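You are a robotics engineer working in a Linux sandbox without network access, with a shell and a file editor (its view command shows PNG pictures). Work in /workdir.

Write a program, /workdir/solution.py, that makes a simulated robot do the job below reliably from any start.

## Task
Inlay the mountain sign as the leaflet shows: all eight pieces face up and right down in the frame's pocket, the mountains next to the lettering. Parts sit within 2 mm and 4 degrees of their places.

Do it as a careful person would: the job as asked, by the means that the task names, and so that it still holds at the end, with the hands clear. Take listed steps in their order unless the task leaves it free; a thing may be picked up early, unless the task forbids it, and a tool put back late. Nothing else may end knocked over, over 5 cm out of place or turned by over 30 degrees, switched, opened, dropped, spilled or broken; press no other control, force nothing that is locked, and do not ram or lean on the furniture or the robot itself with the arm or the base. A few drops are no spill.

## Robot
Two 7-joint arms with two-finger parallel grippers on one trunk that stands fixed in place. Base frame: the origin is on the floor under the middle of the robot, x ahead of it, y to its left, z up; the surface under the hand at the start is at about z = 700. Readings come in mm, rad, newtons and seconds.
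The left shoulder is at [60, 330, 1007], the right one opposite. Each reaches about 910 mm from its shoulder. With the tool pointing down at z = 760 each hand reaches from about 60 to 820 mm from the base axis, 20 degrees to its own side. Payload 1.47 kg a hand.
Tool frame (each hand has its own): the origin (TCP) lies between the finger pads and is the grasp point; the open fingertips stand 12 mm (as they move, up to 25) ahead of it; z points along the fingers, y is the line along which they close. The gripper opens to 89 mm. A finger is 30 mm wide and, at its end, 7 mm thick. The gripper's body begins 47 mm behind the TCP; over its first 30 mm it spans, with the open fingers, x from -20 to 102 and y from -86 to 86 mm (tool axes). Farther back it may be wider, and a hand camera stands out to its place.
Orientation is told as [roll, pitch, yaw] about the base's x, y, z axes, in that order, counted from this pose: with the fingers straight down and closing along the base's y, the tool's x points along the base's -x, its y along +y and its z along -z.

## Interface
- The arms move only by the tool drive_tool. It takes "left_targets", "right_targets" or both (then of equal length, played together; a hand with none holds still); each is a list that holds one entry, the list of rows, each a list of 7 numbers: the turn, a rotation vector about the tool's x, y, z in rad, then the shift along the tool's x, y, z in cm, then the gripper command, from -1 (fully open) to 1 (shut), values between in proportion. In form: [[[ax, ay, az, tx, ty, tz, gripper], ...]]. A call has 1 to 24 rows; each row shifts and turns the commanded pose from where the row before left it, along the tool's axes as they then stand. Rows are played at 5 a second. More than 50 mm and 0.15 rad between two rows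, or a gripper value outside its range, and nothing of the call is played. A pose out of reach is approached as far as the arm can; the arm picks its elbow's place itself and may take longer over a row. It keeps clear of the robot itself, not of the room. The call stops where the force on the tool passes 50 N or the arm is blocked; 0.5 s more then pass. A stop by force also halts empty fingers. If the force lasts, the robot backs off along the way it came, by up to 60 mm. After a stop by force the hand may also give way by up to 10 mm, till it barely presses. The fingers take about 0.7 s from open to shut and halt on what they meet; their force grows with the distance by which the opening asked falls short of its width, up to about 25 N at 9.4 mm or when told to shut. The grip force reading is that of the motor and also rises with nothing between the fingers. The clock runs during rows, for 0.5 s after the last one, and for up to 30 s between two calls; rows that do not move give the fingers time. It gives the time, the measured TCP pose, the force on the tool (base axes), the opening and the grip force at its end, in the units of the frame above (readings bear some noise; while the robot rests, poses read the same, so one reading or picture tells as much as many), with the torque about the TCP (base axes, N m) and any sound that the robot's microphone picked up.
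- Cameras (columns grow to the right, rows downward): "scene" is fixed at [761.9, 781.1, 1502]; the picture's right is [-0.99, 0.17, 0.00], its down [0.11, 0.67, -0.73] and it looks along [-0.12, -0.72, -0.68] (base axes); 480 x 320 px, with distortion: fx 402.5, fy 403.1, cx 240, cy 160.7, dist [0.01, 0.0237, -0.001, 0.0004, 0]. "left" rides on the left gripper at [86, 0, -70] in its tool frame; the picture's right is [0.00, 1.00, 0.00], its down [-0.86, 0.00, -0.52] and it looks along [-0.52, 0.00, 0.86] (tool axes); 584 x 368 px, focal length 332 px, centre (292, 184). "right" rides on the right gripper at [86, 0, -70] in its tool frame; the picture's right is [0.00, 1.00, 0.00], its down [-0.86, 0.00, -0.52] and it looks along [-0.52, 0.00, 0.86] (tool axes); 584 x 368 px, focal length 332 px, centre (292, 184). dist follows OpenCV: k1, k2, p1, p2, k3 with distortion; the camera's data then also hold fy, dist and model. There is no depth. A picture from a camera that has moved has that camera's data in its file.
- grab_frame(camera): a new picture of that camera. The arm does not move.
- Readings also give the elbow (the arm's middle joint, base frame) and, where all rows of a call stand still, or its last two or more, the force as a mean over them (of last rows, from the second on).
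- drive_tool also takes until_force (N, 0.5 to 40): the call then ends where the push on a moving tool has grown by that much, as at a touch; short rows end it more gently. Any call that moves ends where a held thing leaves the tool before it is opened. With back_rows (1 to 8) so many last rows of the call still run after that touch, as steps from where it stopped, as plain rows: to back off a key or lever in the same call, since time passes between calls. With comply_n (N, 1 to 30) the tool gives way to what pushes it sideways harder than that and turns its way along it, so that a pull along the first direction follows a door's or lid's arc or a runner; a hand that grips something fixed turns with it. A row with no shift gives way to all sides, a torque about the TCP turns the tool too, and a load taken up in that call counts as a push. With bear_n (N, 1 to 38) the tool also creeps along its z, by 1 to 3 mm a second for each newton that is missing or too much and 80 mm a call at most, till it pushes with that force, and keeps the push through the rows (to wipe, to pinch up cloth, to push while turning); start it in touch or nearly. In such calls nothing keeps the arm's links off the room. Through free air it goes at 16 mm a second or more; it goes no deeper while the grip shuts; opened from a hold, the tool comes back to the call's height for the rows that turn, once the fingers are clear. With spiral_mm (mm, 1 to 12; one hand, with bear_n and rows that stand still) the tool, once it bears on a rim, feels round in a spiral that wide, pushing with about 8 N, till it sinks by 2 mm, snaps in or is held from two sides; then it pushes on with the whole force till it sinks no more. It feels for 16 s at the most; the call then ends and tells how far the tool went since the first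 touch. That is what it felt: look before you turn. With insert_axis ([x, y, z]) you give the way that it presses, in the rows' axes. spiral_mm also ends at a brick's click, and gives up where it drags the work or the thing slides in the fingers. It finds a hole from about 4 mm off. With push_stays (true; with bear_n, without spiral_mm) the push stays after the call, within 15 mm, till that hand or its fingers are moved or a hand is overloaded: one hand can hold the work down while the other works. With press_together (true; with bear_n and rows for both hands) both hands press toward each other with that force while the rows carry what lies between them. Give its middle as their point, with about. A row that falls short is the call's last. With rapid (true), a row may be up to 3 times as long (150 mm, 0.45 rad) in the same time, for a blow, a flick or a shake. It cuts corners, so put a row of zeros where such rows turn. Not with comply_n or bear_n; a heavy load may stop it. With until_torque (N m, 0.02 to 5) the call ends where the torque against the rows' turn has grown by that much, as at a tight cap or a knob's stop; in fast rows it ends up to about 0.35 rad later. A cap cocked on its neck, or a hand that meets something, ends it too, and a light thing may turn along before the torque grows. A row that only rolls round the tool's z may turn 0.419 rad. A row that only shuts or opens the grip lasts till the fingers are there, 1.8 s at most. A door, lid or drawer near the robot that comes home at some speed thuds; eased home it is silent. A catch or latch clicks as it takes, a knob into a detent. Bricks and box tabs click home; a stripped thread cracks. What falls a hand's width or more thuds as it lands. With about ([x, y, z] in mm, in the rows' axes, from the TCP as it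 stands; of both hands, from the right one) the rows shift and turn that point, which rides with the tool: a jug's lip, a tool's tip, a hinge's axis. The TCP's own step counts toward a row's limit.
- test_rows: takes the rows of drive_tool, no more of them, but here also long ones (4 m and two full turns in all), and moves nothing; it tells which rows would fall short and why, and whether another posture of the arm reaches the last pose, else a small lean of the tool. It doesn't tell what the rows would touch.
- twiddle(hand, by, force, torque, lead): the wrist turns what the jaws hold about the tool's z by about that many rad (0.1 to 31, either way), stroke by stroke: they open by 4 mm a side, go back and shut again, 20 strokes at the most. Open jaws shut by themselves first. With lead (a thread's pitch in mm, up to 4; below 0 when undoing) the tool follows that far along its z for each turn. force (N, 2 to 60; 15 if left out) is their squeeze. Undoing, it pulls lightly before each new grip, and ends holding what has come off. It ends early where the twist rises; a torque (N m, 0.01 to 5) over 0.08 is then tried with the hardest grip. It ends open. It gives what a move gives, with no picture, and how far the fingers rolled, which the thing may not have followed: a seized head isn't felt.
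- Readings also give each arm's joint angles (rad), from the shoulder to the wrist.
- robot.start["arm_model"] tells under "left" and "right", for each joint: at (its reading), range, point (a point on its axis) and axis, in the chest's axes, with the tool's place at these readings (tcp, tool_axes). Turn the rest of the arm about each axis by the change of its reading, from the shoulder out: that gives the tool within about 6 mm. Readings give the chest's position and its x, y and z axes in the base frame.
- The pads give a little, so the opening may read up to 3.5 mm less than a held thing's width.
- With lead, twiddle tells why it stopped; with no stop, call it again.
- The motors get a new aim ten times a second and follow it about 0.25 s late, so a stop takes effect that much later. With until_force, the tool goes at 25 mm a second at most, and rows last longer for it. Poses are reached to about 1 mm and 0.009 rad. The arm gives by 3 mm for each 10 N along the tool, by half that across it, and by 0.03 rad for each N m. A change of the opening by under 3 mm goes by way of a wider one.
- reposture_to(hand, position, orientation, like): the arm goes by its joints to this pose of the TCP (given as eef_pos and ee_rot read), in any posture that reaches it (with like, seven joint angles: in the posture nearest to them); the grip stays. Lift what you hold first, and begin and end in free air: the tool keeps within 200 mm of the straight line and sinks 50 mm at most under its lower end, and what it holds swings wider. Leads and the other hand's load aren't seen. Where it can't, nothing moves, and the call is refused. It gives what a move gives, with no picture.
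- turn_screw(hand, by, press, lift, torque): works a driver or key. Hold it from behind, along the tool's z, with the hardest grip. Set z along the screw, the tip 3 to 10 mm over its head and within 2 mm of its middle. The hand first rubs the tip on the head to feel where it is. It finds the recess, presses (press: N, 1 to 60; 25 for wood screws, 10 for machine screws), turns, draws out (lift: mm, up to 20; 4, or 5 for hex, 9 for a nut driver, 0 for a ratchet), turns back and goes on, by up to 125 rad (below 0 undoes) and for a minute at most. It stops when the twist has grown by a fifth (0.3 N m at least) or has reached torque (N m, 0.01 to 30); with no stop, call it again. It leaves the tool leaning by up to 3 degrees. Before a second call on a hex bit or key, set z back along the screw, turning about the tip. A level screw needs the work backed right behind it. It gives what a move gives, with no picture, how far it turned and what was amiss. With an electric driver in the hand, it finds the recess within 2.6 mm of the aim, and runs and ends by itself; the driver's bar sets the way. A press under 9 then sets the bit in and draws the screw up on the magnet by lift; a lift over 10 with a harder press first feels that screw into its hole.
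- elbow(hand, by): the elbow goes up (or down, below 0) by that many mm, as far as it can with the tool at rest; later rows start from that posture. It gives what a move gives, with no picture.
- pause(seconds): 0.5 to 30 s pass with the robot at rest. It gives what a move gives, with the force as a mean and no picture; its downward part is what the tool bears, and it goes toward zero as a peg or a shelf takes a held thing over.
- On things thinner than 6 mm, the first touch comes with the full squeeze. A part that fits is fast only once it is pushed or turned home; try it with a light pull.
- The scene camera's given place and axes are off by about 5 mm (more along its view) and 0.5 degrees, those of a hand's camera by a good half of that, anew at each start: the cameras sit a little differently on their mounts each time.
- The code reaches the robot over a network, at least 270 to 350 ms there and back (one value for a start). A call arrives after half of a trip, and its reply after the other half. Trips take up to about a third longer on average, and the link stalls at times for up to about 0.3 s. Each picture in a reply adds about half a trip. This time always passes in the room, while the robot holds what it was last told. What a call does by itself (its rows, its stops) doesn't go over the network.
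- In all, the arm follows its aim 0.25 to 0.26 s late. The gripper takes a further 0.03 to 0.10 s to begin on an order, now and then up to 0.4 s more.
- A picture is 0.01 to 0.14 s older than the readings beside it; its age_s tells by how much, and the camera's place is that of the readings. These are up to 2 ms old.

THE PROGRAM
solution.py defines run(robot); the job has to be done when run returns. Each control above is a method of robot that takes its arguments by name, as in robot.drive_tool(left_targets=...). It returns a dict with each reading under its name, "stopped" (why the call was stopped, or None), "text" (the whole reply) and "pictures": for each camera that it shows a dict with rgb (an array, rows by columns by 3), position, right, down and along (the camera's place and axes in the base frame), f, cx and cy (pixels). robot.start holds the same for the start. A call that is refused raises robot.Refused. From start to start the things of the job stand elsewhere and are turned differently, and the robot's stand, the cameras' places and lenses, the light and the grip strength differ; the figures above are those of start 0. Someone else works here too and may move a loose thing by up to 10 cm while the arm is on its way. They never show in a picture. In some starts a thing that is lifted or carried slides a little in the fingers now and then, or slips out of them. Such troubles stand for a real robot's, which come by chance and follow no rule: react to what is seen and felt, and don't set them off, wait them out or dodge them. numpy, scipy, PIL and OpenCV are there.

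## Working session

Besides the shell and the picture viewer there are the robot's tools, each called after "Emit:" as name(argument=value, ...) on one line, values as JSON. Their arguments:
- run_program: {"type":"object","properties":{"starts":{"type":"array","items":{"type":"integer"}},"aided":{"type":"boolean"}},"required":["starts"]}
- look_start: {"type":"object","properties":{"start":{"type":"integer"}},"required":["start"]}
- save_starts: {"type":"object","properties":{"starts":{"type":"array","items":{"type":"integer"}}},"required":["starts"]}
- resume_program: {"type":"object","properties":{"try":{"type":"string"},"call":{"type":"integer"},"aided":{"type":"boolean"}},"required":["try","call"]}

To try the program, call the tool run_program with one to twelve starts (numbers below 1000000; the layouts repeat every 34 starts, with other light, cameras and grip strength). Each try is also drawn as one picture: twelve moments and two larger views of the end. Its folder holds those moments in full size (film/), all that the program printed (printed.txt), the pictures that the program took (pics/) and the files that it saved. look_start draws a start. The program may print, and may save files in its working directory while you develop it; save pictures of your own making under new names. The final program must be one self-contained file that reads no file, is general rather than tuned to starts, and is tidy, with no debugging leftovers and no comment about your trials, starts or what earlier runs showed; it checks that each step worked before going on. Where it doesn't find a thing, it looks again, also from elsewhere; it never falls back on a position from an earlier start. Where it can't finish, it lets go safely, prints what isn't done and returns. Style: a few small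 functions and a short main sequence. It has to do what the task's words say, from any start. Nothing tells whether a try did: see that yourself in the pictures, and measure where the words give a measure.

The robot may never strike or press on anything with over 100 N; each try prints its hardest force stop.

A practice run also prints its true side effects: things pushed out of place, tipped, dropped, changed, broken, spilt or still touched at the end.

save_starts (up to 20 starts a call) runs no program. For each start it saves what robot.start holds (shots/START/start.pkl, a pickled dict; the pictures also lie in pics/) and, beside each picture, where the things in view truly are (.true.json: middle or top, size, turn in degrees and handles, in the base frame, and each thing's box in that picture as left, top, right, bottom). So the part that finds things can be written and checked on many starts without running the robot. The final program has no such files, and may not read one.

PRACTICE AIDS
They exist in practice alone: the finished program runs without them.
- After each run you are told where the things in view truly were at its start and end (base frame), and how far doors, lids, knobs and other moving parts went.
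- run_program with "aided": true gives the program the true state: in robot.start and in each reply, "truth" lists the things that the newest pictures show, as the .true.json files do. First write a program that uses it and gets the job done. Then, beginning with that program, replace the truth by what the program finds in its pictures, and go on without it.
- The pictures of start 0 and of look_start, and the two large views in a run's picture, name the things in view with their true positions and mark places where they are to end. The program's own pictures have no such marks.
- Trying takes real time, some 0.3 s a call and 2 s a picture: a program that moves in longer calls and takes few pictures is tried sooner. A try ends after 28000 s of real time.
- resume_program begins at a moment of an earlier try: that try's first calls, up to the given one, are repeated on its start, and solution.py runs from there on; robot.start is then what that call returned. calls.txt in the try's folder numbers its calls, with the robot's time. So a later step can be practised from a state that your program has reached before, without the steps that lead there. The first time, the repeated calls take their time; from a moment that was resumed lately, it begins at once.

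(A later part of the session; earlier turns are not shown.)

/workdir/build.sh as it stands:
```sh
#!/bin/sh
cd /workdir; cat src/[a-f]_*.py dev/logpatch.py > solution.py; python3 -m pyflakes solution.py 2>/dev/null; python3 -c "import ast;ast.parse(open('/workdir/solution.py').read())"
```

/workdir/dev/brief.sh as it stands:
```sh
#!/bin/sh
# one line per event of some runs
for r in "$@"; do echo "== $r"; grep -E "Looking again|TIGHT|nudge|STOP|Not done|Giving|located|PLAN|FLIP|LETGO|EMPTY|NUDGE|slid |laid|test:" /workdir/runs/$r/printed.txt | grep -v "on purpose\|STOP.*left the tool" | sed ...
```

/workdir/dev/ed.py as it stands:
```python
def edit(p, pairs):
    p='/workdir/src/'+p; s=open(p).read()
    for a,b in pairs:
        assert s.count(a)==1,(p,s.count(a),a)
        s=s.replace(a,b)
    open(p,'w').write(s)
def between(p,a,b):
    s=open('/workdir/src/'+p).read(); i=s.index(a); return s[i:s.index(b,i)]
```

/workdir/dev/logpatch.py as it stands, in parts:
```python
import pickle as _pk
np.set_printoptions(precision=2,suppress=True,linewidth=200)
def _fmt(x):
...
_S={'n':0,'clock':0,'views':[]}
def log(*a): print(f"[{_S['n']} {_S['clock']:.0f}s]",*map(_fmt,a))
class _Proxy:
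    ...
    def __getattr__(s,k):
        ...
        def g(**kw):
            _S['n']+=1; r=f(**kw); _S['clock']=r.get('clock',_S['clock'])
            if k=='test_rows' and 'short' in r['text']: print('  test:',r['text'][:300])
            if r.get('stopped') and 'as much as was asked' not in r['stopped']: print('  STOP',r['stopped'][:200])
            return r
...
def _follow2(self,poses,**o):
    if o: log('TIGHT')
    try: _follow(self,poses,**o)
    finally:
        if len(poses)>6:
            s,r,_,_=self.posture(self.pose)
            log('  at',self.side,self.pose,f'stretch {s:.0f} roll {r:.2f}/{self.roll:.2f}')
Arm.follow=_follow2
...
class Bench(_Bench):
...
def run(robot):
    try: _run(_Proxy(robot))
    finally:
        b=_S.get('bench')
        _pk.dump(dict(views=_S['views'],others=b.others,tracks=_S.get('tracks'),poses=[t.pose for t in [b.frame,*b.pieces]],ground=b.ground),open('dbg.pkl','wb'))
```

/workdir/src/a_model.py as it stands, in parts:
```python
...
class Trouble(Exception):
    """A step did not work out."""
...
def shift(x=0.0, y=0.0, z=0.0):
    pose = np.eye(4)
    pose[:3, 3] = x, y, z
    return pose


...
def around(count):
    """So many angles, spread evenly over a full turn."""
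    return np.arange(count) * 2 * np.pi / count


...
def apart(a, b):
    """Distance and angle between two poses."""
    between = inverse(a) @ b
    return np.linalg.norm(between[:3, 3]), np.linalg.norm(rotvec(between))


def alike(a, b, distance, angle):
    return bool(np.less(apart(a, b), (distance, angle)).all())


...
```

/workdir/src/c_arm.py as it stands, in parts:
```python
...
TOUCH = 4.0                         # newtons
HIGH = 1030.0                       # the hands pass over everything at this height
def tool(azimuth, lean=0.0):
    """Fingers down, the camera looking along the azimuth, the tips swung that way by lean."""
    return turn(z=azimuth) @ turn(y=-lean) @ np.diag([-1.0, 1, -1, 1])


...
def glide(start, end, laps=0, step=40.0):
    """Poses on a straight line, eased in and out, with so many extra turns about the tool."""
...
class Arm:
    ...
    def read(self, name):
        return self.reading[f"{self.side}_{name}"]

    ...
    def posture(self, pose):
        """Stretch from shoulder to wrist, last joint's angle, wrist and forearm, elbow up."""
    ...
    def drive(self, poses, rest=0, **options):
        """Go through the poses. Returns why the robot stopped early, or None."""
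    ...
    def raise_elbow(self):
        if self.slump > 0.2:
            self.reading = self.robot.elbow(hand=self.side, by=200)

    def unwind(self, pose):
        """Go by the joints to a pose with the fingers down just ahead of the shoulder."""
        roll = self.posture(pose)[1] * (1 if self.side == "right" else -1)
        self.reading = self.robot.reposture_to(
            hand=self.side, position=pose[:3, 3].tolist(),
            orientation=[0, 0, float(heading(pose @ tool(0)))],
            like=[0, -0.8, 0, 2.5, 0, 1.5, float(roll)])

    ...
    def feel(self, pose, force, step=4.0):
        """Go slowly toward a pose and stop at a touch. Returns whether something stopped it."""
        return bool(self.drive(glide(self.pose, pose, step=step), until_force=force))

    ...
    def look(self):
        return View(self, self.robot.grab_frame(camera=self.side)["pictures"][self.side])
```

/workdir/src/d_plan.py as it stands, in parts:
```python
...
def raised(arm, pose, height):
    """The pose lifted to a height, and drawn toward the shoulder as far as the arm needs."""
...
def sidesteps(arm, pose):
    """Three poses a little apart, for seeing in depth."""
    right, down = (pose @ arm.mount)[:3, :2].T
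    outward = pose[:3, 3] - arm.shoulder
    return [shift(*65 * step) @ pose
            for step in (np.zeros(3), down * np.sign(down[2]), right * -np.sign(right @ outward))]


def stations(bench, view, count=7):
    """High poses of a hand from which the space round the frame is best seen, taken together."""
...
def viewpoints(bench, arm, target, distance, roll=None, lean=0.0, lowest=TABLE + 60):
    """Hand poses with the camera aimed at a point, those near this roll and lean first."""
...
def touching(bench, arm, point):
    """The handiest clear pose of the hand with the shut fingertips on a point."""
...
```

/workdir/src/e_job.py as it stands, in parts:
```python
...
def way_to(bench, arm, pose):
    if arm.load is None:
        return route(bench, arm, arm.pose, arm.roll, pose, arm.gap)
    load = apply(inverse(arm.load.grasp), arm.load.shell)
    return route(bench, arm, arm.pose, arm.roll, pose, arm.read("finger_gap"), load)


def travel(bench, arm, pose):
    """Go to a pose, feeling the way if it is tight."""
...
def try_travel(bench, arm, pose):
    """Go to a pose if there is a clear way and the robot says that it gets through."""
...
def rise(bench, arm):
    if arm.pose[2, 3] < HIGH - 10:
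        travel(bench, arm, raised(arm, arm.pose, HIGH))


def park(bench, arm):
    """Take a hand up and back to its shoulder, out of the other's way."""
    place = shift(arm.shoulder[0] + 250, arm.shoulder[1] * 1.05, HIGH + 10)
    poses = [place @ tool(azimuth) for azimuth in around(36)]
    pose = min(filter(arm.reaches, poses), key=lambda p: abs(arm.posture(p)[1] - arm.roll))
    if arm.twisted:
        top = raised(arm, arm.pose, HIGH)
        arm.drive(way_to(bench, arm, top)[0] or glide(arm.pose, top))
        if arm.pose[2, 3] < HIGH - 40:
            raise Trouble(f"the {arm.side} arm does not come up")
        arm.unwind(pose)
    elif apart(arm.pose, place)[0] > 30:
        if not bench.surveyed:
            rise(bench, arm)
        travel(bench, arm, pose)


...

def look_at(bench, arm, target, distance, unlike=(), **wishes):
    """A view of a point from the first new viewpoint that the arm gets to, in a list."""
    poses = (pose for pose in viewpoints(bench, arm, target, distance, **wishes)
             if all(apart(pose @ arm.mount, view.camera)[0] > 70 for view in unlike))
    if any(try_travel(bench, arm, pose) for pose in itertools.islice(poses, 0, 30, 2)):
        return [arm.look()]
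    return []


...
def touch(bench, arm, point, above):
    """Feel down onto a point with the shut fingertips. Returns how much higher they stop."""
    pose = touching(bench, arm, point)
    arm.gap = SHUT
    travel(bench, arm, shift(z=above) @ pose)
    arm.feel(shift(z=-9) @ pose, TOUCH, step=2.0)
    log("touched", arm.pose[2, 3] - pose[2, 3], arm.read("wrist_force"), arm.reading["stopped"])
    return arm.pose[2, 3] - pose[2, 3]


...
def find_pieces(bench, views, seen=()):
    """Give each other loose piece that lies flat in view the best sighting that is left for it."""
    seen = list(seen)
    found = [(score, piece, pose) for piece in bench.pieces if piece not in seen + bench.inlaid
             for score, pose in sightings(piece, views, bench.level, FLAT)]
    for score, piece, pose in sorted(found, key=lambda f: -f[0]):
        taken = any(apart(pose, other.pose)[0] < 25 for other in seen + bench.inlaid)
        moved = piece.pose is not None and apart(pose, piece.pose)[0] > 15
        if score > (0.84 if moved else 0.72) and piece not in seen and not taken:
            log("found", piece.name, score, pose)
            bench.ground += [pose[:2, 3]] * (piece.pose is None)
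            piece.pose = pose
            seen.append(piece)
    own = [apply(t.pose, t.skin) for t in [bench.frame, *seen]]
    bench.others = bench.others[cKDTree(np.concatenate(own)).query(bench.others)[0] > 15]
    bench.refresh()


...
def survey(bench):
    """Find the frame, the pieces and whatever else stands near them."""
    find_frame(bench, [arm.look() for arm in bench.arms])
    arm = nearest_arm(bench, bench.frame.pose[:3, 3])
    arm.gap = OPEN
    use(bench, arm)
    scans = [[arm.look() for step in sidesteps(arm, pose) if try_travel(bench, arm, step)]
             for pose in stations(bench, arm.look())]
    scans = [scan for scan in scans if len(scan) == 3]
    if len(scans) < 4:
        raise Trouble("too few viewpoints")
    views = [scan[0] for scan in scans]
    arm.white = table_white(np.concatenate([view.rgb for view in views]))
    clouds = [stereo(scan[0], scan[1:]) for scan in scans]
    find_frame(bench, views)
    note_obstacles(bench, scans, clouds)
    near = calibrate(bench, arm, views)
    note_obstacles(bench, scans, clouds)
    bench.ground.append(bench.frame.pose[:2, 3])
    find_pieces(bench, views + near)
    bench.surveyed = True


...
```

```bash
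cd /workdir && dev/brief.sh 032_start69 032_start70 032_start71 032_start72 032_start74 032_start75 032_start76 | tr '|' '\n' | grep -v "PLAN\|laid" | cut -c1-170
```

```text
== 032_start69
!!: the M2 slipped out of the fingers.
[135 loc M2 2.91 0.91 699.4 yaw -148.6 tilt 0.0,0.0>


== 032_start70


== 032_start71
!!: the M1 slipped out of the fingers.
[108 loc M1 2.85 0.87 699.2 yaw -117.7 tilt 0.0,-0.0>
!!: the M4 is not where it was.
[224 loc M4 2.77 0.82 699.4 yaw -131.5 tilt -0.0,0.0>


== 032_start72
!!: the M4 has to be found first.
[188 loc M4 2.62 0.73 699.7 yaw -135.0 tilt -0.0,-0.0>
!!: the fingers met something beside the S2.
[283 loc S2 2.86 0.78 699.7 yaw -129.7 tilt 0.0,0.0>
!!: the fingers met something beside the S3.
[350 loc S3 3.01 0.90 699.8 yaw -130.3 tilt -0.0,0.0>
!!: the S3 is not seen to be right home.
[395 loc S3 2.49 0.85 718.4 yaw -150.3 tilt 0.4,0.4>
!!: the S4 slipped out of the fingers.
[445 loc S4 2.95 0.75 700.0 yaw -128.5 tilt -0.0,-0.0>


== 032_start74
!!: the M1 has to be found first.
[97 loc M1 2.37 0.78 699.4 yaw -131.4 tilt 0.0,-0.0>
!!: the M3 is not where it was.
[170 loc M3 2.85 0.90 699.5 yaw -155.3 tilt 0.0,-0.0>
!!: the M4 has to be found first.
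[209 loc M4 2.38 0.69 699.5 yaw -153.5 tilt -0.0,0.0>
!!: the S1 slipped out of the fingers.
[278 loc S1 2.87 0.87 699.5 yaw 150.8 tilt -0.0,0.0>
!!: the S2 slipped out of the fingers.
[337 loc S2 3.00 0.93 699.5 yaw -120.0 tilt -0.0,-0.0>


== 032_start75
!!: the M1 is not where it was.
[102 loc M1 2.90 0.93 699.3 yaw -126.3 tilt -0.0,0.0>
!!: the M1 slipped out of the fingers.
[128 loc M1 2.66 0.84 731.9 az 83.2 z 0.99,-0.13>
[156 loc M1 2.91 0.96 699.3 yaw -158.4 tilt -0.0,-0.0>
!!: the M1 slipped out of the fingers.
[180 loc M1 2.96 0.91 712.3 yaw -110.8 tilt -0.0,-0.0>
!!: the S2 slipped out of the fingers.
[361 loc S2 2.82 0.77 699.4 yaw -42.4 tilt 0.0,0.0>


== 032_start76
```

```bash
cd /workdir && cat > solution.py <<'E'
import numpy as np
def show(r):
    print(r["text"][:900] if False else {k: r[k] for k in r if k.startswith("right_") and k not in ("right_wrist_torque","right_grip_force")}, r.get("stopped"))
def run(robot):
    print(list(robot.start.keys()))
    print(robot.start["text"][:1500])
    m = robot.start.get("arm_model")
    if m: print(m["right"])
    show(robot.pause(seconds=0.5))
    r = robot.test_rows(right_targets=[[[0,0,0,0,0,-5,1]]*5]); print(r["text"])
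    r = robot.test_rows(right_targets=[[[0,0,0,0,0,5,1]]*1]); print(r["text"])
    r = robot.elbow(hand="right", by=200); print(r["text"][:300]); show(r)
    r = robot.elbow(hand="right", by=-100); print(r["text"][:300]); show(r)
E
```

```text
(no output)
```

Emit:
resume_program(try="032_start73", call=90)

```text
start 73: the program ran to its end; ended at 140 s after 5 calls; force stops 0; side effects: none; picture: runs/033_start73/film.png
truly, at the start (base frame, mm): maple sign frame middle [614.0, -8.0, 710.0], turned -145.0 degrees; brown mountain piece middle [565.0, -171.0, 712.0], turned -133.0 degrees; blue sky piece middle [398.0, 27.0, 709.0], turned 66.0 degrees; red mountain piece middle [595.0, 207.0, 712.0], turned -131.0 degrees; blue sky piece middle [651.0, 271.0, 709.0], turned -90.0 degrees; brown mountain piece middle [466.0, 56.0, 712.0], turned -134.0 degrees; blue sky piece middle [709.0, 137.0, 709.0], turned -121.0 degrees; red mountain piece middle [835.0, 31.0, 712.0], turned -134.0 degrees; blue sky piece middle [509.0, 139.0, 709.0], turned -148.0 degrees
truly, at the end (base frame, mm): maple sign frame middle [614.0, -8.0, 710.0], turned -145.0 degrees; brown mountain piece middle [565.0, -171.0, 712.0], turned -133.0 degrees; blue sky piece middle [398.0, 27.0, 709.0], turned 66.0 degrees; red mountain piece middle [595.0, 207.0, 712.0], turned -131.0 degrees; blue sky piece middle [651.0, 271.0, 709.0], turned -90.0 degrees; brown mountain piece middle [466.0, 56.0, 712.0], turned -134.0 degrees; blue sky piece middle [709.0, 137.0, 709.0], turned -121.0 degrees; red mountain piece middle [835.0, 31.0, 712.0], turned -134.0 degrees; blue sky piece middle [509.0, 139.0, 709.0], turned -148.0 degrees; cast cap lifter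 middle [780.0, 253.0, 711.0], turned -121.0 degrees; cast cap lifter middle [872.0, 316.0, 711.0], turned -133.0 degrees
22, -0.4859, 1.1575, -2.38185], 'range': [[-3.05433, 3.05433], [-2.02458, 2.05949], [-3.05433, 3.05433], [-0.05236, 3.15905], [-3.05433, 3.05433], [-1.65806, 3.10669], [-3.05433, 3.05433]], 'point': [[60.0, -330.0, 0.0], [60.0, -330.0, 0.0], [97.0, -452.9, 263.4], [142.7, -427.7, 268.7], [415.2, -219.1, 194.3], [415.2, -219.1, 194.3], [470.5, -166.8, 97.4]], 'axis': [[0.0, 0.0, 1.0], [-0.9576, -0.288, 0.0], [0.1261, -0.4193, 0.899], [-0.4738, 0.7708, 0.426], [0.6649, 0.6302, -0.4009], [-0.6886, 0.7251, -0.0021], [0.002, -0.001, -1.0]], 'slides': [False, False, False, False, False, False, False], 'tcp': [470.8, -167.0, -52.4], 'tool_axes': [[-1.0, 0.0002, -0.002], [0.0003, 1.0, -0.001], [0.002, -0.001, -1.0]]}
{'right_eef_pos': [582.7, 26.0, 790.3], 'right_ee_rot': [0.002, 0.021, 1.171], 'right_wrist_force': [-0.3, -1.2, -0.7], 'right_mean force': [0.04, -0.07, 0.1], 'right_finger_gap': 0.0, 'right_joint angles': [3.063, -1.114, -2.063, 1.388, -0.997, 1.248, 3.061], 'right_elbow': [338.1, -304.4, 1116.2]} None
right hand would fall short: row 4, 5 (row 4: joint 1, 7 at its end (1 is at the shoulder); short by 31.0 mm and 0.0 rad; another posture of the arm reaches the last pose)
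right hand would fall short: row 1 (row 1: joint 1, 7 at its end (1 is at the shoulder); short by 11.0 mm and 0.017 rad; another posture of the arm reaches the last pose)
clock: 138.7
left_eef_pos: [309.7, 345.8, 1040.5]
left_ee_rot: [0.0, 0.0, 0.7]
left_wrist_force: [-0.2, -0.3, 0.7]
left_wrist_torque: [0.02, 0.03, 0.02]
left_finger_gap: 88.9
left_grip_force: 0.0
left_joint angles: [0.325, -0.84, -0.258, 2.48, -0.192, 1.487, -2.274]
left_elbow: [-111.9, 402.4, 1239.
{'right_eef_pos': [582.7, 26.0, 790.3], 'right_ee_rot': [0.002, 0.021, 1.171], 'right_wrist_force': [0.0, -0.2, 0.0], 'right_finger_gap': 0.0, 'right_joint angles': [3.063, -1.114, -2.063, 1.388, -0.997, 1.248, 3.061], 'right_elbow': [338.1, -304.4, 1116.2]} None
clock: 139.8
left_eef_pos: [309.7, 345.8, 1040.5]
left_ee_rot: [0.0, 0.0, 0.7]
left_wrist_force: [0.7, 0.3, 0.1]
left_wrist_torque: [0.03, 0.0, -0.01]
left_finger_gap: 88.9
left_grip_force: 0.0
left_joint angles: [0.325, -0.84, -0.258, 2.48, -0.192, 1.487, -2.274]
left_elbow: [-111.9, 402.4, 1239.5]
{'right_eef_pos': [582.7, 26.0, 790.3], 'right_ee_rot': [0.002, 0.021, 1.171], 'right_wrist_force': [-0.5, -0.1, -0.4], 'right_finger_gap': 0.0, 'right_joint angles': [3.063, -1.114, -2.063, 1.388, -0.997, 1.248, 3.061], 'right_elbow': [338.1, -304.4, 1116.2]} None
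```

```bash
cd /workdir && python3 - <<'E'
s=open('dev/logpatch.py').read()
s=s.replace("""f'stretch {s:.0f} roll {r:.2f}/{self.roll:.2f}')""","""f'stretch {s:.0f} roll {r:.2f}/{self.roll:.2f} q',np.round(self.read('joint angles'),1))""")
open('dev/logpatch.py','w').write(s)
E
./build.sh && cat >> solution.py <<'E'

class _P2(_Proxy):
    def __getattr__(s,k):
        g=_Proxy.__getattr__(s,k)
        def h(**kw):
            r=g(**kw)
            if k in('drive_tool','elbow','reposture_to'): print('   ',_S['n'],k,np.round(r['right_eef_pos']),np.round(r['right_ee_rot'],1),np.round(r['right_joint angles'],2),np.round(r['right_elbow']))
            return r
        return h
def run(robot):
    print(robot.start['right_joint angles'])
    b=Bench(_P2(robot))
    try: survey(b)
    except Trouble as t: print(t)
E
```

```text
(no output)
```

Emit:
run_program(starts=[73])

```text
start 73: the program ran to its end; ended at 134 s after 91 calls; force stops 0; side effects: none; picture: runs/034_start73/film.png
truly, at the start (base frame, mm): maple sign frame middle [614.0, -8.0, 710.0], turned -145.0 degrees; brown mountain piece middle [565.0, -171.0, 712.0], turned -133.0 degrees; blue sky piece middle [398.0, 27.0, 709.0], turned 66.0 degrees; red mountain piece middle [595.0, 207.0, 712.0], turned -131.0 degrees; blue sky piece middle [651.0, 271.0, 709.0], turned -90.0 degrees; brown mountain piece middle [466.0, 56.0, 712.0], turned -134.0 degrees; blue sky piece middle [709.0, 137.0, 709.0], turned -121.0 degrees; red mountain piece middle [835.0, 31.0, 712.0], turned -134.0 degrees; blue sky piece middle [509.0, 139.0, 709.0], turned -148.0 degrees
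truly, at the end (base frame, mm): maple sign frame middle [614.0, -8.0, 710.0], turned -145.0 degrees; brown mountain piece middle [565.0, -171.0, 712.0], turned -133.0 degrees; blue sky piece middle [398.0, 27.0, 709.0], turned 66.0 degrees; red mountain piece middle [595.0, 207.0, 712.0], turned -131.0 degrees; blue sky piece middle [651.0, 271.0, 709.0], turned -90.0 degrees; brown mountain piece middle [466.0, 56.0, 712.0], turned -134.0 degrees; blue sky piece middle [709.0, 137.0, 709.0], turned -121.0 degrees; red mountain piece middle [835.0, 31.0, 712.0], turned -134.0 degrees; blue sky piece middle [509.0, 139.0, 709.0], turned -148.0 degrees; cast cap lifter middle [780.0, 253.0, 711.0], turned -121.0 degrees; cast cap lifter middle [872.0, 316.0, 711.0], turned -133.0 degrees
   61 elbow [ 433. -274. 1084.] [ 0.  -0.4  1. ] [ 2.53  0.59 -2.75  2.27  0.66  1.35  1.7 ] [ -30. -244. 1277.]
    64 drive_tool [ 357. -270. 1031.] [-0.  -0.5  1. ] [ 2.46  0.91 -2.75  2.58  0.77  1.43  1.56] [ -84. -190. 1225.]
    65 elbow [ 357. -270. 1031.] [ 0.  -0.5  1. ] [ 2.81  0.84 -2.97  2.61  0.58  1.26  1.74] [-112. -261. 1241.]
    68 drive_tool [ 616. -302. 1031.] [0.  0.3 1.6] [ 2.62 -0.44 -2.23  1.46 -0.62  1.53  2.  ] [ 215. -368. 1261.]
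[68 88s]   at right <615.5 -302.3 1030.9 az 89.9 z -0.00,-0.30> stretch 556 roll 1.80/2.00 q [ 2.6 -0.4 -2.2  1.5 -0.6  1.5  2. ]
    69 elbow [ 615. -303. 1031.] [0.  0.3 1.6] [ 2.74 -0.39 -2.4   1.47 -0.55  1.5   1.95] [ 205. -355. 1264.]
    72 drive_tool [ 614. -241. 1045.] [0.  0.3 1.6] [ 2.8  -0.48 -2.27  1.34 -0.63  1.63  2.08] [ 230. -348. 1250.]
    73 elbow [ 614. -242. 1045.] [0.  0.3 1.6] [ 2.92 -0.43 -2.46  1.35 -0.54  1.59  2.03] [ 224. -331. 1255.]
    76 drive_tool [ 549. -305. 1030.] [-0.   0.3  1.6] [ 2.52 -0.1  -2.29  1.79 -0.38  1.36  1.89] [ 133. -335. 1294.]
[77 96s] frame [0.22 0.00 0.00 0.89 0.00 0.00 0.00 0.79 0.00 0.00 0.00 0.00 0.00 0.00 0.00] <615.0 -10.0 700.2 yaw -144.9 tilt 0.0,-0.0>
    79 drive_tool [622.  -9. 861.] [0.  0.2 2.9] [ 3.02 -0.87 -2.16  1.48 -0.96  1.14  1.32] [ 307. -316. 1173.]
[79 118s]   at right <622.3 -8.7 861.0 az 165.3 z 0.19,-0.05> stretch 546 roll 0.93/1.32 q [ 3.  -0.9 -2.2  1.5 -1.   1.1  1.3]
    80 elbow [622.  -9. 861.] [0.  0.2 2.9] [ 3.04 -0.84 -2.2   1.49 -0.92  1.11  1.31] [ 304. -311. 1179.]
    83 drive_tool [617. -68. 849.] [ 0.  -0.2  1.6] [ 2.81 -0.83 -2.18  1.6  -0.61  1.01  2.33] [ 296. -366. 1183.]
[83 124s]   at right <616.6 -68.0 848.7 az 90.0 z -0.01,0.15> stretch 532 roll 1.86/2.33 q [ 2.8 -0.8 -2.2  1.6 -0.6  1.   2.3]
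    84 elbow [616. -68. 849.] [ 0.  -0.2  1.6] [ 3.04 -0.66 -2.51  1.62 -0.29  0.92  2.14] [ 277. -321. 1215.]
  test: right hand would fall short: row 5, 6 (row 5: joint 1 at its end (1 is at the shoulder); short by 4.0 mm and 0.035 rad; another posture of the arm reaches the last pose)
    88 drive_tool [606. -43. 881.] [-0.   0.1  1.3] [ 3.06 -0.84 -2.23  1.35 -0.71  1.35  2.7 ] [ 302. -307. 1176.]
    89 elbow [606. -43. 881.] [-0.   0.1  1.3] [ 3.06 -0.84 -2.23  1.35 -0.71  1.35  2.7 ] [ 302. -307. 1176.]
[90 130s] mount 0.93 <614.1 -7.8 699.9 yaw -145.1 tilt 0.0,0.0>
    91 drive_tool [584.  25. 791.] [-0.   0.   1.2] [ 3.06 -1.11 -2.06  1.38 -1.    1.25  3.06] [ 338. -306. 1114.]
the right arm fell short
```

```bash
cd /workdir && head -48 runs/034_start73/printed.txt | cut -c1-170
```

```text
[1.862, -0.454, -1.337, 2.142, -0.485, 1.157, -2.382]
[2 0s] frame [0.82 0.00 0.00 0.88 0.00 0.00] <614.0 -3.7 699.6 yaw -144.8 tilt 0.0,0.0>
    3 drive_tool [ 471. -167.  954.] [-0. -0.  0.] [ 1.86 -0.45 -1.34  2.14 -0.48  1.16 -2.38] [ 143. -426. 1278.]
[3 5s]   at left <309.8 345.7 1040.9 az 39.9 z 0.00,-0.00> stretch 330 roll 2.51/1.98 q [ 0.8 -1.  -0.5  2.5 -0.4  1.6 -2. ]
    4 elbow [ 471. -167.  954.] [-0. -0.  0.] [ 1.86 -0.45 -1.34  2.14 -0.48  1.16 -2.38] [ 143. -426. 1278.]
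    5 elbow [ 471. -167.  954.] [-0. -0.  0.] [ 1.44 -0.15 -1.02  2.16 -0.15  1.06 -2.64] [ 103. -352. 1300.]
    6 drive_tool [ 470. -168. 1030.] [-0. -0.  0.] [ 1.41 -0.23 -0.94  2.   -0.19  1.28 -2.6 ] [  95. -370. 1299.]
    9 drive_tool [ 614.   -4. 1031.] [ 0.  -0.4 -0. ] [ 1.35  0.42 -0.9   1.63  0.13  0.84 -2.65] [ 131. -195. 1260.]
[9 15s]   at right <614.4 -3.5 1031.1 az -0.2 z 0.43,0.00> stretch 531 roll -2.38/-2.65 q [ 1.3  0.4 -0.9  1.6  0.1  0.8 -2.6]
    10 elbow [ 614.   -4. 1031.] [ 0.  -0.4 -0. ] [ 1.22  0.36 -0.73  1.64  0.    0.84 -2.57] [ 140. -210. 1267.]
    13 drive_tool [ 649.   -3. 1084.] [ 0.  -0.5  0. ] [ 1.08  0.46 -0.68  1.35  0.09  1.02 -2.67] [ 170. -196. 1254.]
    16 drive_tool [ 615.  -69. 1032.] [-0.  -0.4 -0. ] [ 1.16  0.22 -0.73  1.79 -0.08  0.78 -2.61] [ 134. -249. 1283.]
    19 drive_tool [ 413.   94. 1028.] [ 0.  -0.8 -0.5] [ 1.78  0.33 -0.74  1.69 -0.56  1.27 -1.35] [  64. -194. 1272.]
[19 27s]   at right <413.1 94.4 1027.8 az -30.0 z 0.59,-0.34> stretch 522 roll -1.25/-1.35 q [ 1.8  0.3 -0.7  1.7 -0.6  1.3 -1.4]
    22 drive_tool [ 430.   89. 1092.] [ 0.  -0.8 -0.5] [ 1.74  0.31 -0.73  1.54 -0.55  1.38 -1.47] [  74. -197. 1274.]
    25 drive_tool [ 381.   39. 1031.] [ 0.  -0.8 -0.5] [ 1.85  0.06 -0.69  1.94 -0.73  1.33 -1.22] [  77. -268. 1296.]
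    28 drive_tool [ 514.   -3. 1030.] [0.  0.3 3.1] [ 1.62  0.17 -0.99  1.82 -0.04  0.99  0.67] [ 100. -252. 1292.]
[28 40s]   at right <513.7 -3.1 1030.4 az -180.0 z 0.29,-0.00> stretch 494 roll 0.78/0.67 q [ 1.6  0.2 -1.   1.8 -0.   1.   0.7]
    31 drive_tool [ 450.   -5. 1046.] [ 0.   0.3 -3.1] [ 1.73 -0.12 -0.91  1.96 -0.36  1.07  0.96] [ 102. -329. 1303.]
    34 drive_tool [ 515.  -67. 1030.] [ 0.   0.3 -3.1] [ 1.63 -0.07 -1.02  1.98 -0.28  0.96  0.74] [ 104. -318. 1299.]
    37 drive_tool [ 512. -304. 1029.] [ 0.  -0.8  2.1] [ 1.98 -0.59 -1.91  1.61  0.12  1.67  1.15] [ 178. -473. 1238.]
[37 51s]   at right <512.5 -303.9 1029.1 az 119.7 z -0.35,0.59> stretch 540 roll 0.81/1.15 q [ 2.  -0.6 -1.9  1.6  0.1  1.7  1.1]
    38 elbow [ 512. -303. 1029.] [ 0.  -0.8  2.1] [ 2.29 -0.37 -2.39  1.6   0.36  1.73  0.95] [ 184. -413. 1267.]
    41 drive_tool [ 506. -288. 1091.] [-0.  -0.7  2.1] [ 2.3  -0.31 -2.38  1.49  0.41  1.84  1.02] [ 173. -400. 1274.]
    44 drive_tool [ 458. -336. 1030.] [-0.  -0.7  2.1] [ 2.13 -0.18 -2.39  1.78  0.4   1.77  0.78] [ 139. -388. 1287.]
    47 drive_tool [ 515. -105. 1030.] [-0.  -0.7  1.6] [ 2.34  0.05 -2.18  2.05  0.87  1.15  1.35] [ 101. -312. 1302.]
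[47 63s]   at right <515.4 -104.6 1030.0 az 90.0 z 0.00,0.68> stretch 441 roll 1.40/1.35 q [ 2.3  0.  -2.2  2.   0.9  1.2  1.4]
    50 drive_tool [ 515.  -86. 1092.] [ 0.  -0.8  1.6] [ 2.3   0.1  -2.14  1.91  0.87  1.28  1.46] [  92. -299. 1303.]
    53 drive_tool [ 448. -103. 1029.] [-0.  -0.7  1.6] [ 2.44  0.37 -2.34  2.26  1.06  1.31  1.25] [  30. -257. 1294.]
    56 drive_tool [ 413. -304. 1030.] [ 0.  -0.4  1. ] [ 2.24  0.7  -2.6   2.43  0.81  1.39  1.45] [ -15. -194. 1260.]
[56 73s]   at right <412.9 -303.7 1030.1 az 60.0 z 0.21,0.38> stretch 333 roll 1.78/1.45 q [ 2.2  0.7 -2.6  2.4  0.8  1.4  1.5]
    57 elbow [ 413. -304. 1030.] [ 0.  -0.5  1. ] [ 2.6   0.6  -2.86  2.45  0.64  1.24  1.6 ] [ -40. -255. 1277.]
    60 drive_tool [ 433. -274. 1084.] [ 0.  -0.4  1. ] [ 2.4   0.62 -2.67  2.26  0.72  1.39  1.65] [ -23. -225. 1271.]
    61 elbow [ 433. -274. 1084.] [ 0.  -0.4  1. ] [ 2.53  0.59 -2.75  2.27  0.66  1.35  1.7 ] [ -30. -244. 1277.]
    64 drive_tool [ 357. -270. 1031.] [-0.  -0.5  1. ] [ 2.46  0.91 -2.75  2.58  0.77  1.43  1.56] [ -84. -190. 1225.]
    65 elbow [ 357. -270. 1031.] [ 0.  -0.5  1. ] [ 2.81  0.84 -2.97  2.61  0.58  1.26  1.74] [-112. -261. 1241.]
    68 drive_tool [ 616. -302. 1031.] [0.  0.3 1.6] [ 2.62 -0.44 -2.23  1.46 -0.62  1.53  2.  ] [ 215. -368. 1261.]
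[68 88s]   at right <615.5 -302.3 1030.9 az 89.9 z -0.00,-0.30> stretch 556 roll 1.80/2.00 q [ 2.6 -0.4 -2.2  1.5 -0.6  1.5  2. ]
    69 elbow [ 615. -303. 1031.] [0.  0.3 1.6] [ 2.74 -0.39 -2.4   1.47 -0.55  1.5   1.95] [ 205. -355. 1264.]
    72 drive_tool [ 614. -241. 1045.] [0.  0.3 1.6] [ 2.8  -0.48 -2.27  1.34 -0.63  1.63  2.08] [ 230. -348. 1250.]
    73 elbow [ 614. -242. 1045.] [0.  0.3 1.6] [ 2.92 -0.43 -2.46  1.35 -0.54  1.59  2.03] [ 224. -331. 1255.]
    76 drive_tool [ 549. -305. 1030.] [-0.   0.3  1.6] [ 2.52 -0.1  -2.29  1.79 -0.38  1.36  1.89] [ 133. -335. 1294.]
[77 96s] frame [0.22 0.00 0.00 0.89 0.00 0.00 0.00 0.79 0.00 0.00 0.00 0.00 0.00 0.00 0.00] <615.0 -10.0 700.2 yaw -144.9 tilt 0.0,-0.0>
    79 drive_tool [622.  -9. 861.] [0.  0.2 2.9] [ 3.02 -0.87 -2.16  1.48 -0.96  1.14  1.32] [ 307. -316. 1173.]
[79 118s]   at right <622.3 -8.7 861.0 az 165.3 z 0.19,-0.05> stretch 546 roll 0.93/1.32 q [ 3.  -0.9 -2.2  1.5 -1.   1.1  1.3]
    80 elbow [622.  -9. 861.] [0.  0.2 2.9] [ 3.04 -0.84 -2.2   1.49 -0.92  1.11  1.31] [ 304. -311. 1179.]
    83 drive_tool [617. -68. 849.] [ 0.  -0.2  1.6] [ 2.81 -0.83 -2.18  1.6  -0.61  1.01  2.33] [ 296. -366. 1183.]
[83 124s]   at right <616.6 -68.0 848.7 az 90.0 z -0.01,0.15> stretch 532 roll 1.86/2.33 q [ 2.8 -0.8 -2.2  1.6 -0.6  1.   2.3]
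```

```bash
cd /workdir && grep -n -B7 -A1 "fingers met" runs/032_start72/printed.txt | cut -c1-190; grep -n -B14 -A12 "S3 is not seen\|piece 3 is not seen" runs/032_start72/printed.txt | cut -c1-190; grep -h "found" runs/032_start7[24]/printed.txt | cut -c1-110 | head -24
```

```text
139-[258 504s] rested <0.4 -0.7 -5.2 yaw 0.1 tilt 0.1,0.1> -0.24 [0.10 0.70 -0.60] False
140-[262 511s] touched -0.16 [0.20 -0.20 1.00] stopped in row 12 (right hand): the force on the tool changed by as mu
141-[264 521s]   at right <309.4 -349.3 1036.6 az -69.9 z 0.00,0.00> stretch 326 roll -2.00/-1.62
142-[265 523s] PLAN blue sky piece 2 left 0.31 39.70 57.70 <-2.1 0.3 30.6 az 90.0 z -0.00,0.00> <391.1 -70.1 699.7 yaw 179.3 tilt 0.0,0.0>
143-[267 527s]   at left <696.0 237.1 790.0 az -130.2 z 0.00,0.00> stretch 567 roll -1.02/-1.03
144-[268 527s]   track blue sky piece 2 [0.43 0.52] <-0.8 -1.4 0.0 yaw -1.0 tilt -0.0,0.0>
145-[270 534s] met <-0.4 1.5 -9.2 yaw 0.0 tilt 0.1,0.3> [-0.30 1.50 0.80]
146:Looking again: the fingers met something beside the blue sky piece 2.
147-[273 540s]   at left <611.4 10.1 959.4 az -74.9 z 0.01,-0.00> stretch 594 roll -2.36/-2.33
--
183-[324 644s] rested <-0.1 -0.8 -2.5 yaw -0.2 tilt 0.0,0.2> -0.14 [0.30 -0.90 1.30] False
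184-[328 652s] touched -0.25 [0.40 0.20 0.10] stopped in row 12 (right hand): the force on the tool changed by as mu
185-[330 662s]   at right <310.3 -345.5 1042.0 az 80.2 z -0.00,-0.00> stretch 332 roll 1.68/1.55
186-[330 662s] PLAN blue sky piece 3 left 1.26 39.70 51.70 <1.3 -2.1 32.2 az -90.0 z -0.00,0.17> <439.1 -142.1 699.8 yaw -150.5 tilt 0.0,0.0>
187-[333 669s]   at left <705.6 57.5 791.2 az 140.3 z 0.13,-0.11> stretch 586 roll 0.35/0.42
188-[334 669s]   track blue sky piece 3 [0.87] <0.5 -0.0 0.0 yaw -0.2 tilt 0.0,-0.0>
189-[336 676s] met <1.6 -0.4 -3.5 yaw 0.0 tilt -0.2,-0.0> [-0.40 0.40 0.50]
190:Looking again: the fingers met something beside the blue sky piece 3.
191-[340 687s]   at left <531.8 -99.6 956.8 az -0.2 z 0.00,0.00> stretch 596 roll 2.40/2.28
208-[362 736s]   track frame [0.86] <0.2 -0.0 0.1 yaw 0.1 tilt -0.0,0.0>
209-[366 742s]   watch blue sky piece 3 0.45 <-0.0 -0.3 0.0 yaw 0.0 tilt -0.0,-0.1>
210-[366 742s]   slid? 0.81 21.37 <-0.4 -6.7 1.8 yaw -0.0 tilt -0.1,-7.8>
211-[366 742s]   track frame [0.82] <-0.3 0.3 0.0 yaw -0.1 tilt 0.0,0.0>
212-[368 746s] aimed <0.7 -1.0 1.6 yaw -0.1 tilt 0.1,0.2> 1.62 [-0.60 0.20 0.20] False
213-[369 748s] entered <0.4 -0.6 1.2 yaw -0.2 tilt 0.1,0.3> 1.21 [-1.30 0.40 2.10] False
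214-[371 750s]   watch blue sky piece 3 0.79 <0.1 -0.1 0.0 yaw -0.0 tilt 0.0,-0.0>
215-[371 750s]   track frame [0.77 0.80] <0.4 -1.8 0.0 yaw 0.3 tilt -0.0,0.0>
216-[375 756s]   watch blue sky piece 3 0.78 <0.2 0.1 0.0 yaw -0.0 tilt 0.0,0.2>
217-[375 756s]   track frame [0.87] <0.1 -1.6 0.0 yaw -0.3 tilt -0.0,0.0>
218-[376 759s] aimed <-0.1 -1.8 2.2 yaw 0.2 tilt -0.0,-0.1> 2.37 [0.30 -0.20 0.70] False
219-[377 762s] entered <-0.0 -1.9 -0.2 yaw 0.0 tilt -0.1,0.1> -0.05 [2.50 -1.00 2.00] False
220-[378 763s] rested <-0.0 -1.8 -0.3 yaw 0.0 tilt -0.1,0.2> -0.16 [2.30 -1.50 2.00] False
221-[382 770s] touched 3.60 [0.60 0.60 1.80] stopped in row 11 (left hand): the force on the tool changed by as muc
222:Looking again: the blue sky piece 3 is not seen to be right home.
223-[385 778s]   at left <528.3 -99.5 956.6 az 0.6 z 0.00,-0.00> stretch 592 roll 2.39/2.28
224-[386 778s] frame [0.81 0.81 0.00 0.00] <643.8 -97.1 699.9 yaw -150.6 tilt -0.0,0.0>
225-[388 784s]   at left <645.3 -125.5 902.7 az 104.6 z 0.10,-0.38> stretch 605 roll 0.89/0.84
226-[391 789s]   at left <558.6 -139.3 882.1 az 0.1 z 0.15,0.00> stretch 594 roll 2.30/2.20
227-[394 794s]   at left <646.2 -66.7 920.6 az 89.8 z 0.00,-0.65> stretch 571 roll 1.58/1.46
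228-[395 794s]     rank 2.49 2.47 2.46 2.45
229-[395 794s] located blue sky piece 3 2.49 0.85 <645.1 -139.1 718.4 yaw -150.3 tilt 0.4,0.4> <0.9 0.0 5.5 yaw 0.3 tilt 0.4,0.4>
230-[396 810s]   at left <308.3 346.2 1041.1 az 99.9 z -0.00,0.00> stretch 330 roll 1.46/1.52
231-[396 810s] PLAN blue sky piece 3 right 0.60 39.70 57.70 <1.3 6.6 37.6 az 90.0 z -0.00,-0.07> None
232-[399 818s]   at right <652.0 -147.9 816.5 az -60.2 z -0.03,0.05> stretch 551 roll -1.85/-1.72
233-[402 825s]   gentle 1.70 5.90
234-[403 827s] gripped 39.40 39.70 <-0.0 0.7 0.1 yaw 0.3 tilt -0.0,-0.1> [-0.40 0.40 2.50]
[86 141s] found blue sky piece 2 0.87 <691.5 235.5 699.4 yaw -129.6 tilt -0.0,-0.0>
[86 141s] found blue sky piece 4 0.86 <545.3 31.4 699.4 yaw -132.2 tilt -0.0,-0.0>
[86 141s] found brown mountain piece 3 0.83 <448.1 11.0 699.4 yaw -144.7 tilt -0.0,-0.0>
[86 141s] found red mountain piece 2 0.81 <605.5 174.9 699.4 yaw -139.9 tilt -0.0,0.0>
[86 141s] found blue sky piece 1 0.81 <391.1 -71.2 699.4 yaw -149.9 tilt -0.0,-0.0>
[86 141s] found blue sky piece 3 0.78 <717.1 50.8 699.4 yaw -130.4 tilt -0.0,-0.0>
[86 141s] found brown mountain piece 1 0.76 <452.5 -154.1 699.4 yaw -120.2 tilt -0.0,0.0>
Looking again: the red mountain piece 4 has to be found first.
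[188 348s] found blue sky piece 1 0.86 <390.7 -72.5 699.7 yaw -150.2 tilt 0.0,-0.0>
[188 348s] found blue sky piece 3 0.86 <716.4 50.3 699.7 yaw -130.8 tilt -0.0,0.0>
[188 348s] found blue sky piece 2 0.76 <693.8 237.3 699.7 yaw 139.8 tilt 0.0,-0.0>
[188 348s] found blue sky piece 4 0.74 <545.2 30.7 699.7 yaw -132.1 tilt -0.0,-0.0>
[283 552s] found blue sky piece 3 0.85 <717.4 50.7 699.7 yaw -130.0 tilt 0.0,0.0>
[350 702s] found blue sky piece 4 0.81 <545.3 29.9 699.8 yaw -132.0 tilt 0.0,-0.0>
[84 138s] found blue sky piece 2 0.86 <666.5 156.4 699.4 yaw -121.3 tilt -0.0,-0.0>
[84 138s] found blue sky piece 4 0.86 <550.1 -1.0 699.4 yaw -134.8 tilt -0.0,-0.0>
[84 138s] found blue sky piece 3 0.84 <714.7 9.5 699.4 yaw -130.0 tilt -0.0,-0.0>
[84 138s] found brown mountain piece 3 0.83 <481.3 -32.9 699.4 yaw -159.5 tilt 0.0,-0.0>
[84 138s] found red mountain piece 2 0.78 <608.2 63.5 699.4 yaw -132.4 tilt -0.0,-0.0>
[84 138s] found blue sky piece 1 0.72 <431.0 -136.5 699.4 yaw 149.3 tilt 0.0,0.0>
Looking again: the brown mountain piece 1 has to be found first.
[97 186s] found blue sky piece 4 0.96 <550.4 -1.0 699.4 yaw -135.3 tilt -0.0,-0.0>
[97 186s] found blue sky piece 2 0.86 <667.1 157.1 699.4 yaw -120.1 tilt 0.0,-0.0>
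[97 186s] found brown mountain piece 3 0.84 <481.0 -32.7 699.4 yaw -159.8 tilt 0.0,-0.0>
```

```bash
cd /workdir && cp -r src dev/src_032 && python3 - <<'E'
exec(open('dev/ed.py').read())
old=between('e_job.py','def park(bench, arm):','def look_at(')
new='''def parking(arm):
    """A pose just ahead of the shoulder, out of the other arm's way."""
    place = shift(arm.shoulder[0] + 250, arm.shoulder[1] * 1.05, HIGH + 10)
    poses = [place @ tool(azimuth) for azimuth in around(36)]
    return min(filter(arm.reaches, poses), key=lambda p: abs(arm.posture(p)[1] - arm.roll))


def untwist(bench, arm):
    """If an empty arm is turning over, take it up, and by its joints to its usual posture."""
    if not arm.twisted:
        return
    log("UNTWIST", arm.side, arm.read("joint angles"), arm.slump)
    top = raised(arm, arm.pose, HIGH)
    arm.drive(way_to(bench, arm, top)[0] or glide(arm.pose, top))
    if arm.pose[2, 3] < HIGH - 40:      # a joint is at its end; nearer the shoulder it comes free
        arm.feel(parking(arm), 2 * TOUCH, step=20.0)
    if arm.pose[2, 3] < HIGH - 40:
        raise Trouble(f"the {arm.side} arm does not come up")
    arm.unwind(parking(arm))


def park(bench, arm):
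    untwist(bench, arm)
    if apart(arm.pose, parking(arm))[0] > 30:
        if not bench.surveyed:
            rise(bench, arm)
        travel(bench, arm, parking(arm))


def use(bench, arm):
    if bench.active is not arm:
        park(bench, next(other for other in bench.arms if other is not arm))
        bench.active = arm
    arm.raise_elbow()
    untwist(bench, arm)
    if not bench.surveyed:
        rise(bench, arm)


def look_in_depth(bench, arm, pose):
    untwist(bench, arm)
    return [arm.look() for step in sidesteps(arm, pose) if try_travel(bench, arm, step)]


'''
edit('e_job.py',[(old,new),
('''in a list."""
    poses = (pose for pose in viewpoints(''','''in a list."""
    untwist(bench, arm)
    poses = (pose for pose in viewpoints('''),
('''they stop."""
    pose = touching(''','''they stop."""
    untwist(bench, arm)
    pose = touching('''),
('''    scans = [[arm.look() for step in sidesteps(arm, pose) if try_travel(bench, arm, step)]
             for pose in stations(bench, arm.look())]
''','''    scans = [look_in_depth(bench, arm, pose) for pose in stations(bench, arm.look())]
'''),
('moved = piece.pose is not None and apart(pose, piece.pose)[0] > 15','moved = piece.pose is not None and not alike(pose, piece.pose, 15, 0.3)'),
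])
s=open('dev/logpatch.py').read()
s=s.replace("import pickle as _pk\n","import pickle as _pk, builtins as _bi\n_LOG=[]\ndef _out(*a): _LOG.append(' '.join(map(str,a)))\ndef print(*a): _out(*a); _bi.print(*a)\n")
s=s.replace("def log(*a): print(","def log(*a): _out(").replace(": print('  test:'",": _out('  test:'").replace(": print('  STOP'",": _out('  STOP'")
s=s.replace("        b=_S.get('bench')\n","        b=_S.get('bench'); open('log.txt','w').write('\\n'.join(_LOG)+'\\n')\n")
open('dev/logpatch.py','w').write(s)
s=open('dev/brief.sh').read().replace('printed.txt','log.txt').replace('TIGHT|','TIGHT|UNTWIST|')
open('dev/brief.sh','w').write(s)
E
./build.sh; head -12 dev/logpatch.py; tail -8 dev/logpatch.py
```

```text
import pickle as _pk, builtins as _bi
_LOG=[]
def _out(*a): _LOG.append(' '.join(map(str,a)))
def print(*a): _out(*a); _bi.print(*a)
np.set_printoptions(precision=2,suppress=True,linewidth=200)
def _fmt(x):
    if isinstance(x,str): return x[:70]
    if isinstance(x,np.ndarray) and x.shape==(4,4):
        r=rotvec(x)
        if abs(x[2,2])>.5 and x[2,2]>0: return f"<{x[0,3]:.1f} {x[1,3]:.1f} {x[2,3]:.1f} yaw {np.degrees(heading(x)):.1f} tilt {np.degrees(x[2,0]):.1f},{np.degrees(x[2,1]):.1f}>"
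        return f"<{x[0,3]:.1f} {x[1,3]:.1f} {x[2,3]:.1f} az {np.degrees(np.arctan2(-x[1,0],-x[0,0])):.1f} z {x[0,2]:.2f},{x[1,2]:.2f}>"
    if isinstance(x,(float,np.floating)): return f"{x:.2f}"
_Bench=Bench
class Bench(_Bench):
    def __init__(s,r): _Bench.__init__(s,r); _S['bench']=s
def run(robot):
    try: _run(_Proxy(robot))
    finally:
        b=_S.get('bench'); open('log.txt','w').write('\n'.join(_LOG)+'\n')
        _pk.dump(dict(views=_S['views'],others=b.others,tracks=_S.get('tracks'),poses=[t.pose for t in [b.frame,*b.pieces]],ground=b.ground),open('dbg.pkl','wb'))
```

Emit:
resume_program(try="034_start73", call=91)

```text
start 73: the program crashed; ended at 134 s after 0 calls; force stops 0; side effects: none; picture: runs/035_start73/film.png
truly, at the start (base frame, mm): maple sign frame middle [614.0, -8.0, 710.0], turned -145.0 degrees; brown mountain piece middle [565.0, -171.0, 712.0], turned -133.0 degrees; blue sky piece middle [398.0, 27.0, 709.0], turned 66.0 degrees; red mountain piece middle [595.0, 207.0, 712.0], turned -131.0 degrees; blue sky piece middle [651.0, 271.0, 709.0], turned -90.0 degrees; brown mountain piece middle [466.0, 56.0, 712.0], turned -134.0 degrees; blue sky piece middle [709.0, 137.0, 709.0], turned -121.0 degrees; red mountain piece middle [835.0, 31.0, 712.0], turned -134.0 degrees; blue sky piece middle [509.0, 139.0, 709.0], turned -148.0 degrees
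truly, at the end (base frame, mm): maple sign frame middle [614.0, -8.0, 710.0], turned -145.0 degrees; brown mountain piece middle [565.0, -171.0, 712.0], turned -133.0 degrees; blue sky piece middle [398.0, 27.0, 709.0], turned 66.0 degrees; red mountain piece middle [595.0, 207.0, 712.0], turned -131.0 degrees; blue sky piece middle [651.0, 271.0, 709.0], turned -90.0 degrees; brown mountain piece middle [466.0, 56.0, 712.0], turned -134.0 degrees; blue sky piece middle [709.0, 137.0, 709.0], turned -121.0 degrees; red mountain piece middle [835.0, 31.0, 712.0], turned -134.0 degrees; blue sky piece middle [509.0, 139.0, 709.0], turned -148.0 degrees; cast cap lifter middle [780.0, 253.0, 711.0], turned -121.0 degrees; cast cap lifter middle [872.0, 316.0, 711.0], turned -133.0 degrees
Traceback (most recent call last):
  File "solution.py", line 1964, in run
    try: _run(_Proxy(robot))
         ~~~~^^^^^^^^^^^^^^^
  File "solution.py", line 1891, in run
    bench = Bench(robot)
  File "solution.py", line 1962, in __init__
    def __init__(s,r): _Bench.__init__(s,r); _S['bench']=s
                       ~~~~~~~~~~~~~~~^^^^^
  File "solution.py", line 913, in __init__
    self.arms = [Arm(robot, "left"), Arm(robot, "right")]
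                 ~~~^^^^^^^^^^^^^^^
  File "solution.py", line 732, in __init__
    picture = robot.start["pictures"][side]
              ~~~~~~~~~~~~~~~~~~~~~~~^^^^^^
KeyError: 'left'

During handling of the above exception, another exception occurred:

Traceback (most recent call last):
  File "solution.py", line 1967, in run
    _pk.dump(dict(views=_S['views'],others=b.others,tracks=_S.get('tracks'),poses=[t.pose for t in [b.frame,*b.pieces]],ground=b.ground),open('dbg.pkl','wb'))
                                           ^^^^^^^^
AttributeError: 'NoneType' object has no attribute 'others'
```

```bash
cd /workdir && ./build.sh && cat > dev/main_resume.py <<'E'

_run3=run
def run(robot):
    pics={s: robot.grab_frame(camera=s)["pictures"][s] for s in ("left","right")}
    robot.start["pictures"]=pics
    _run3(robot)
E
cat dev/main_resume.py >> solution.py
```

```text
(no output)
```

Emit:
resume_program(try="034_start73", call=91)

```text
start 73: the program ran to its end; ended at 957 s after 423 calls; force stops 0; side effects: none; picture: runs/036_start73/film.png
truly, at the start (base frame, mm): maple sign frame middle [614.0, -8.0, 710.0], turned -145.0 degrees; brown mountain piece middle [565.0, -171.0, 712.0], turned -133.0 degrees; blue sky piece middle [398.0, 27.0, 709.0], turned 66.0 degrees; red mountain piece middle [595.0, 207.0, 712.0], turned -131.0 degrees; blue sky piece middle [651.0, 271.0, 709.0], turned -90.0 degrees; brown mountain piece middle [466.0, 56.0, 712.0], turned -134.0 degrees; blue sky piece middle [709.0, 137.0, 709.0], turned -121.0 degrees; red mountain piece middle [835.0, 31.0, 712.0], turned -134.0 degrees; blue sky piece middle [509.0, 139.0, 709.0], turned -148.0 degrees
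truly, at the end (base frame, mm): maple sign frame middle [614.0, 23.0, 710.0], turned -146.0 degrees; brown mountain piece middle [661.0, 62.0, 725.0], turned -145.0 degrees; blue sky piece middle [679.0, 35.0, 722.0], turned -145.0 degrees; red mountain piece middle [628.0, 39.0, 725.0], turned -145.0 degrees; blue sky piece middle [649.0, 8.0, 722.0], turned -145.0 degrees; brown mountain piece middle [593.0, 20.0, 725.0], turned -145.0 degrees; blue sky piece middle [617.0, -15.0, 722.0], turned -145.0 degrees; red mountain piece middle [560.0, -2.0, 725.0], turned -145.0 degrees; blue sky piece middle [580.0, -31.0, 722.0], turned -145.0 degrees
truly, parts that move: sanding disc turns from 0 (shut) to 360 (open) degrees: 0 at the start, 0 to 0 on the way, 0 at the end
Looking again: the frame is not where it was.
Looking again: the blue sky piece 3 slipped out of the fingers.
Looking again: the blue sky piece 4 slipped out of the fingers.
```

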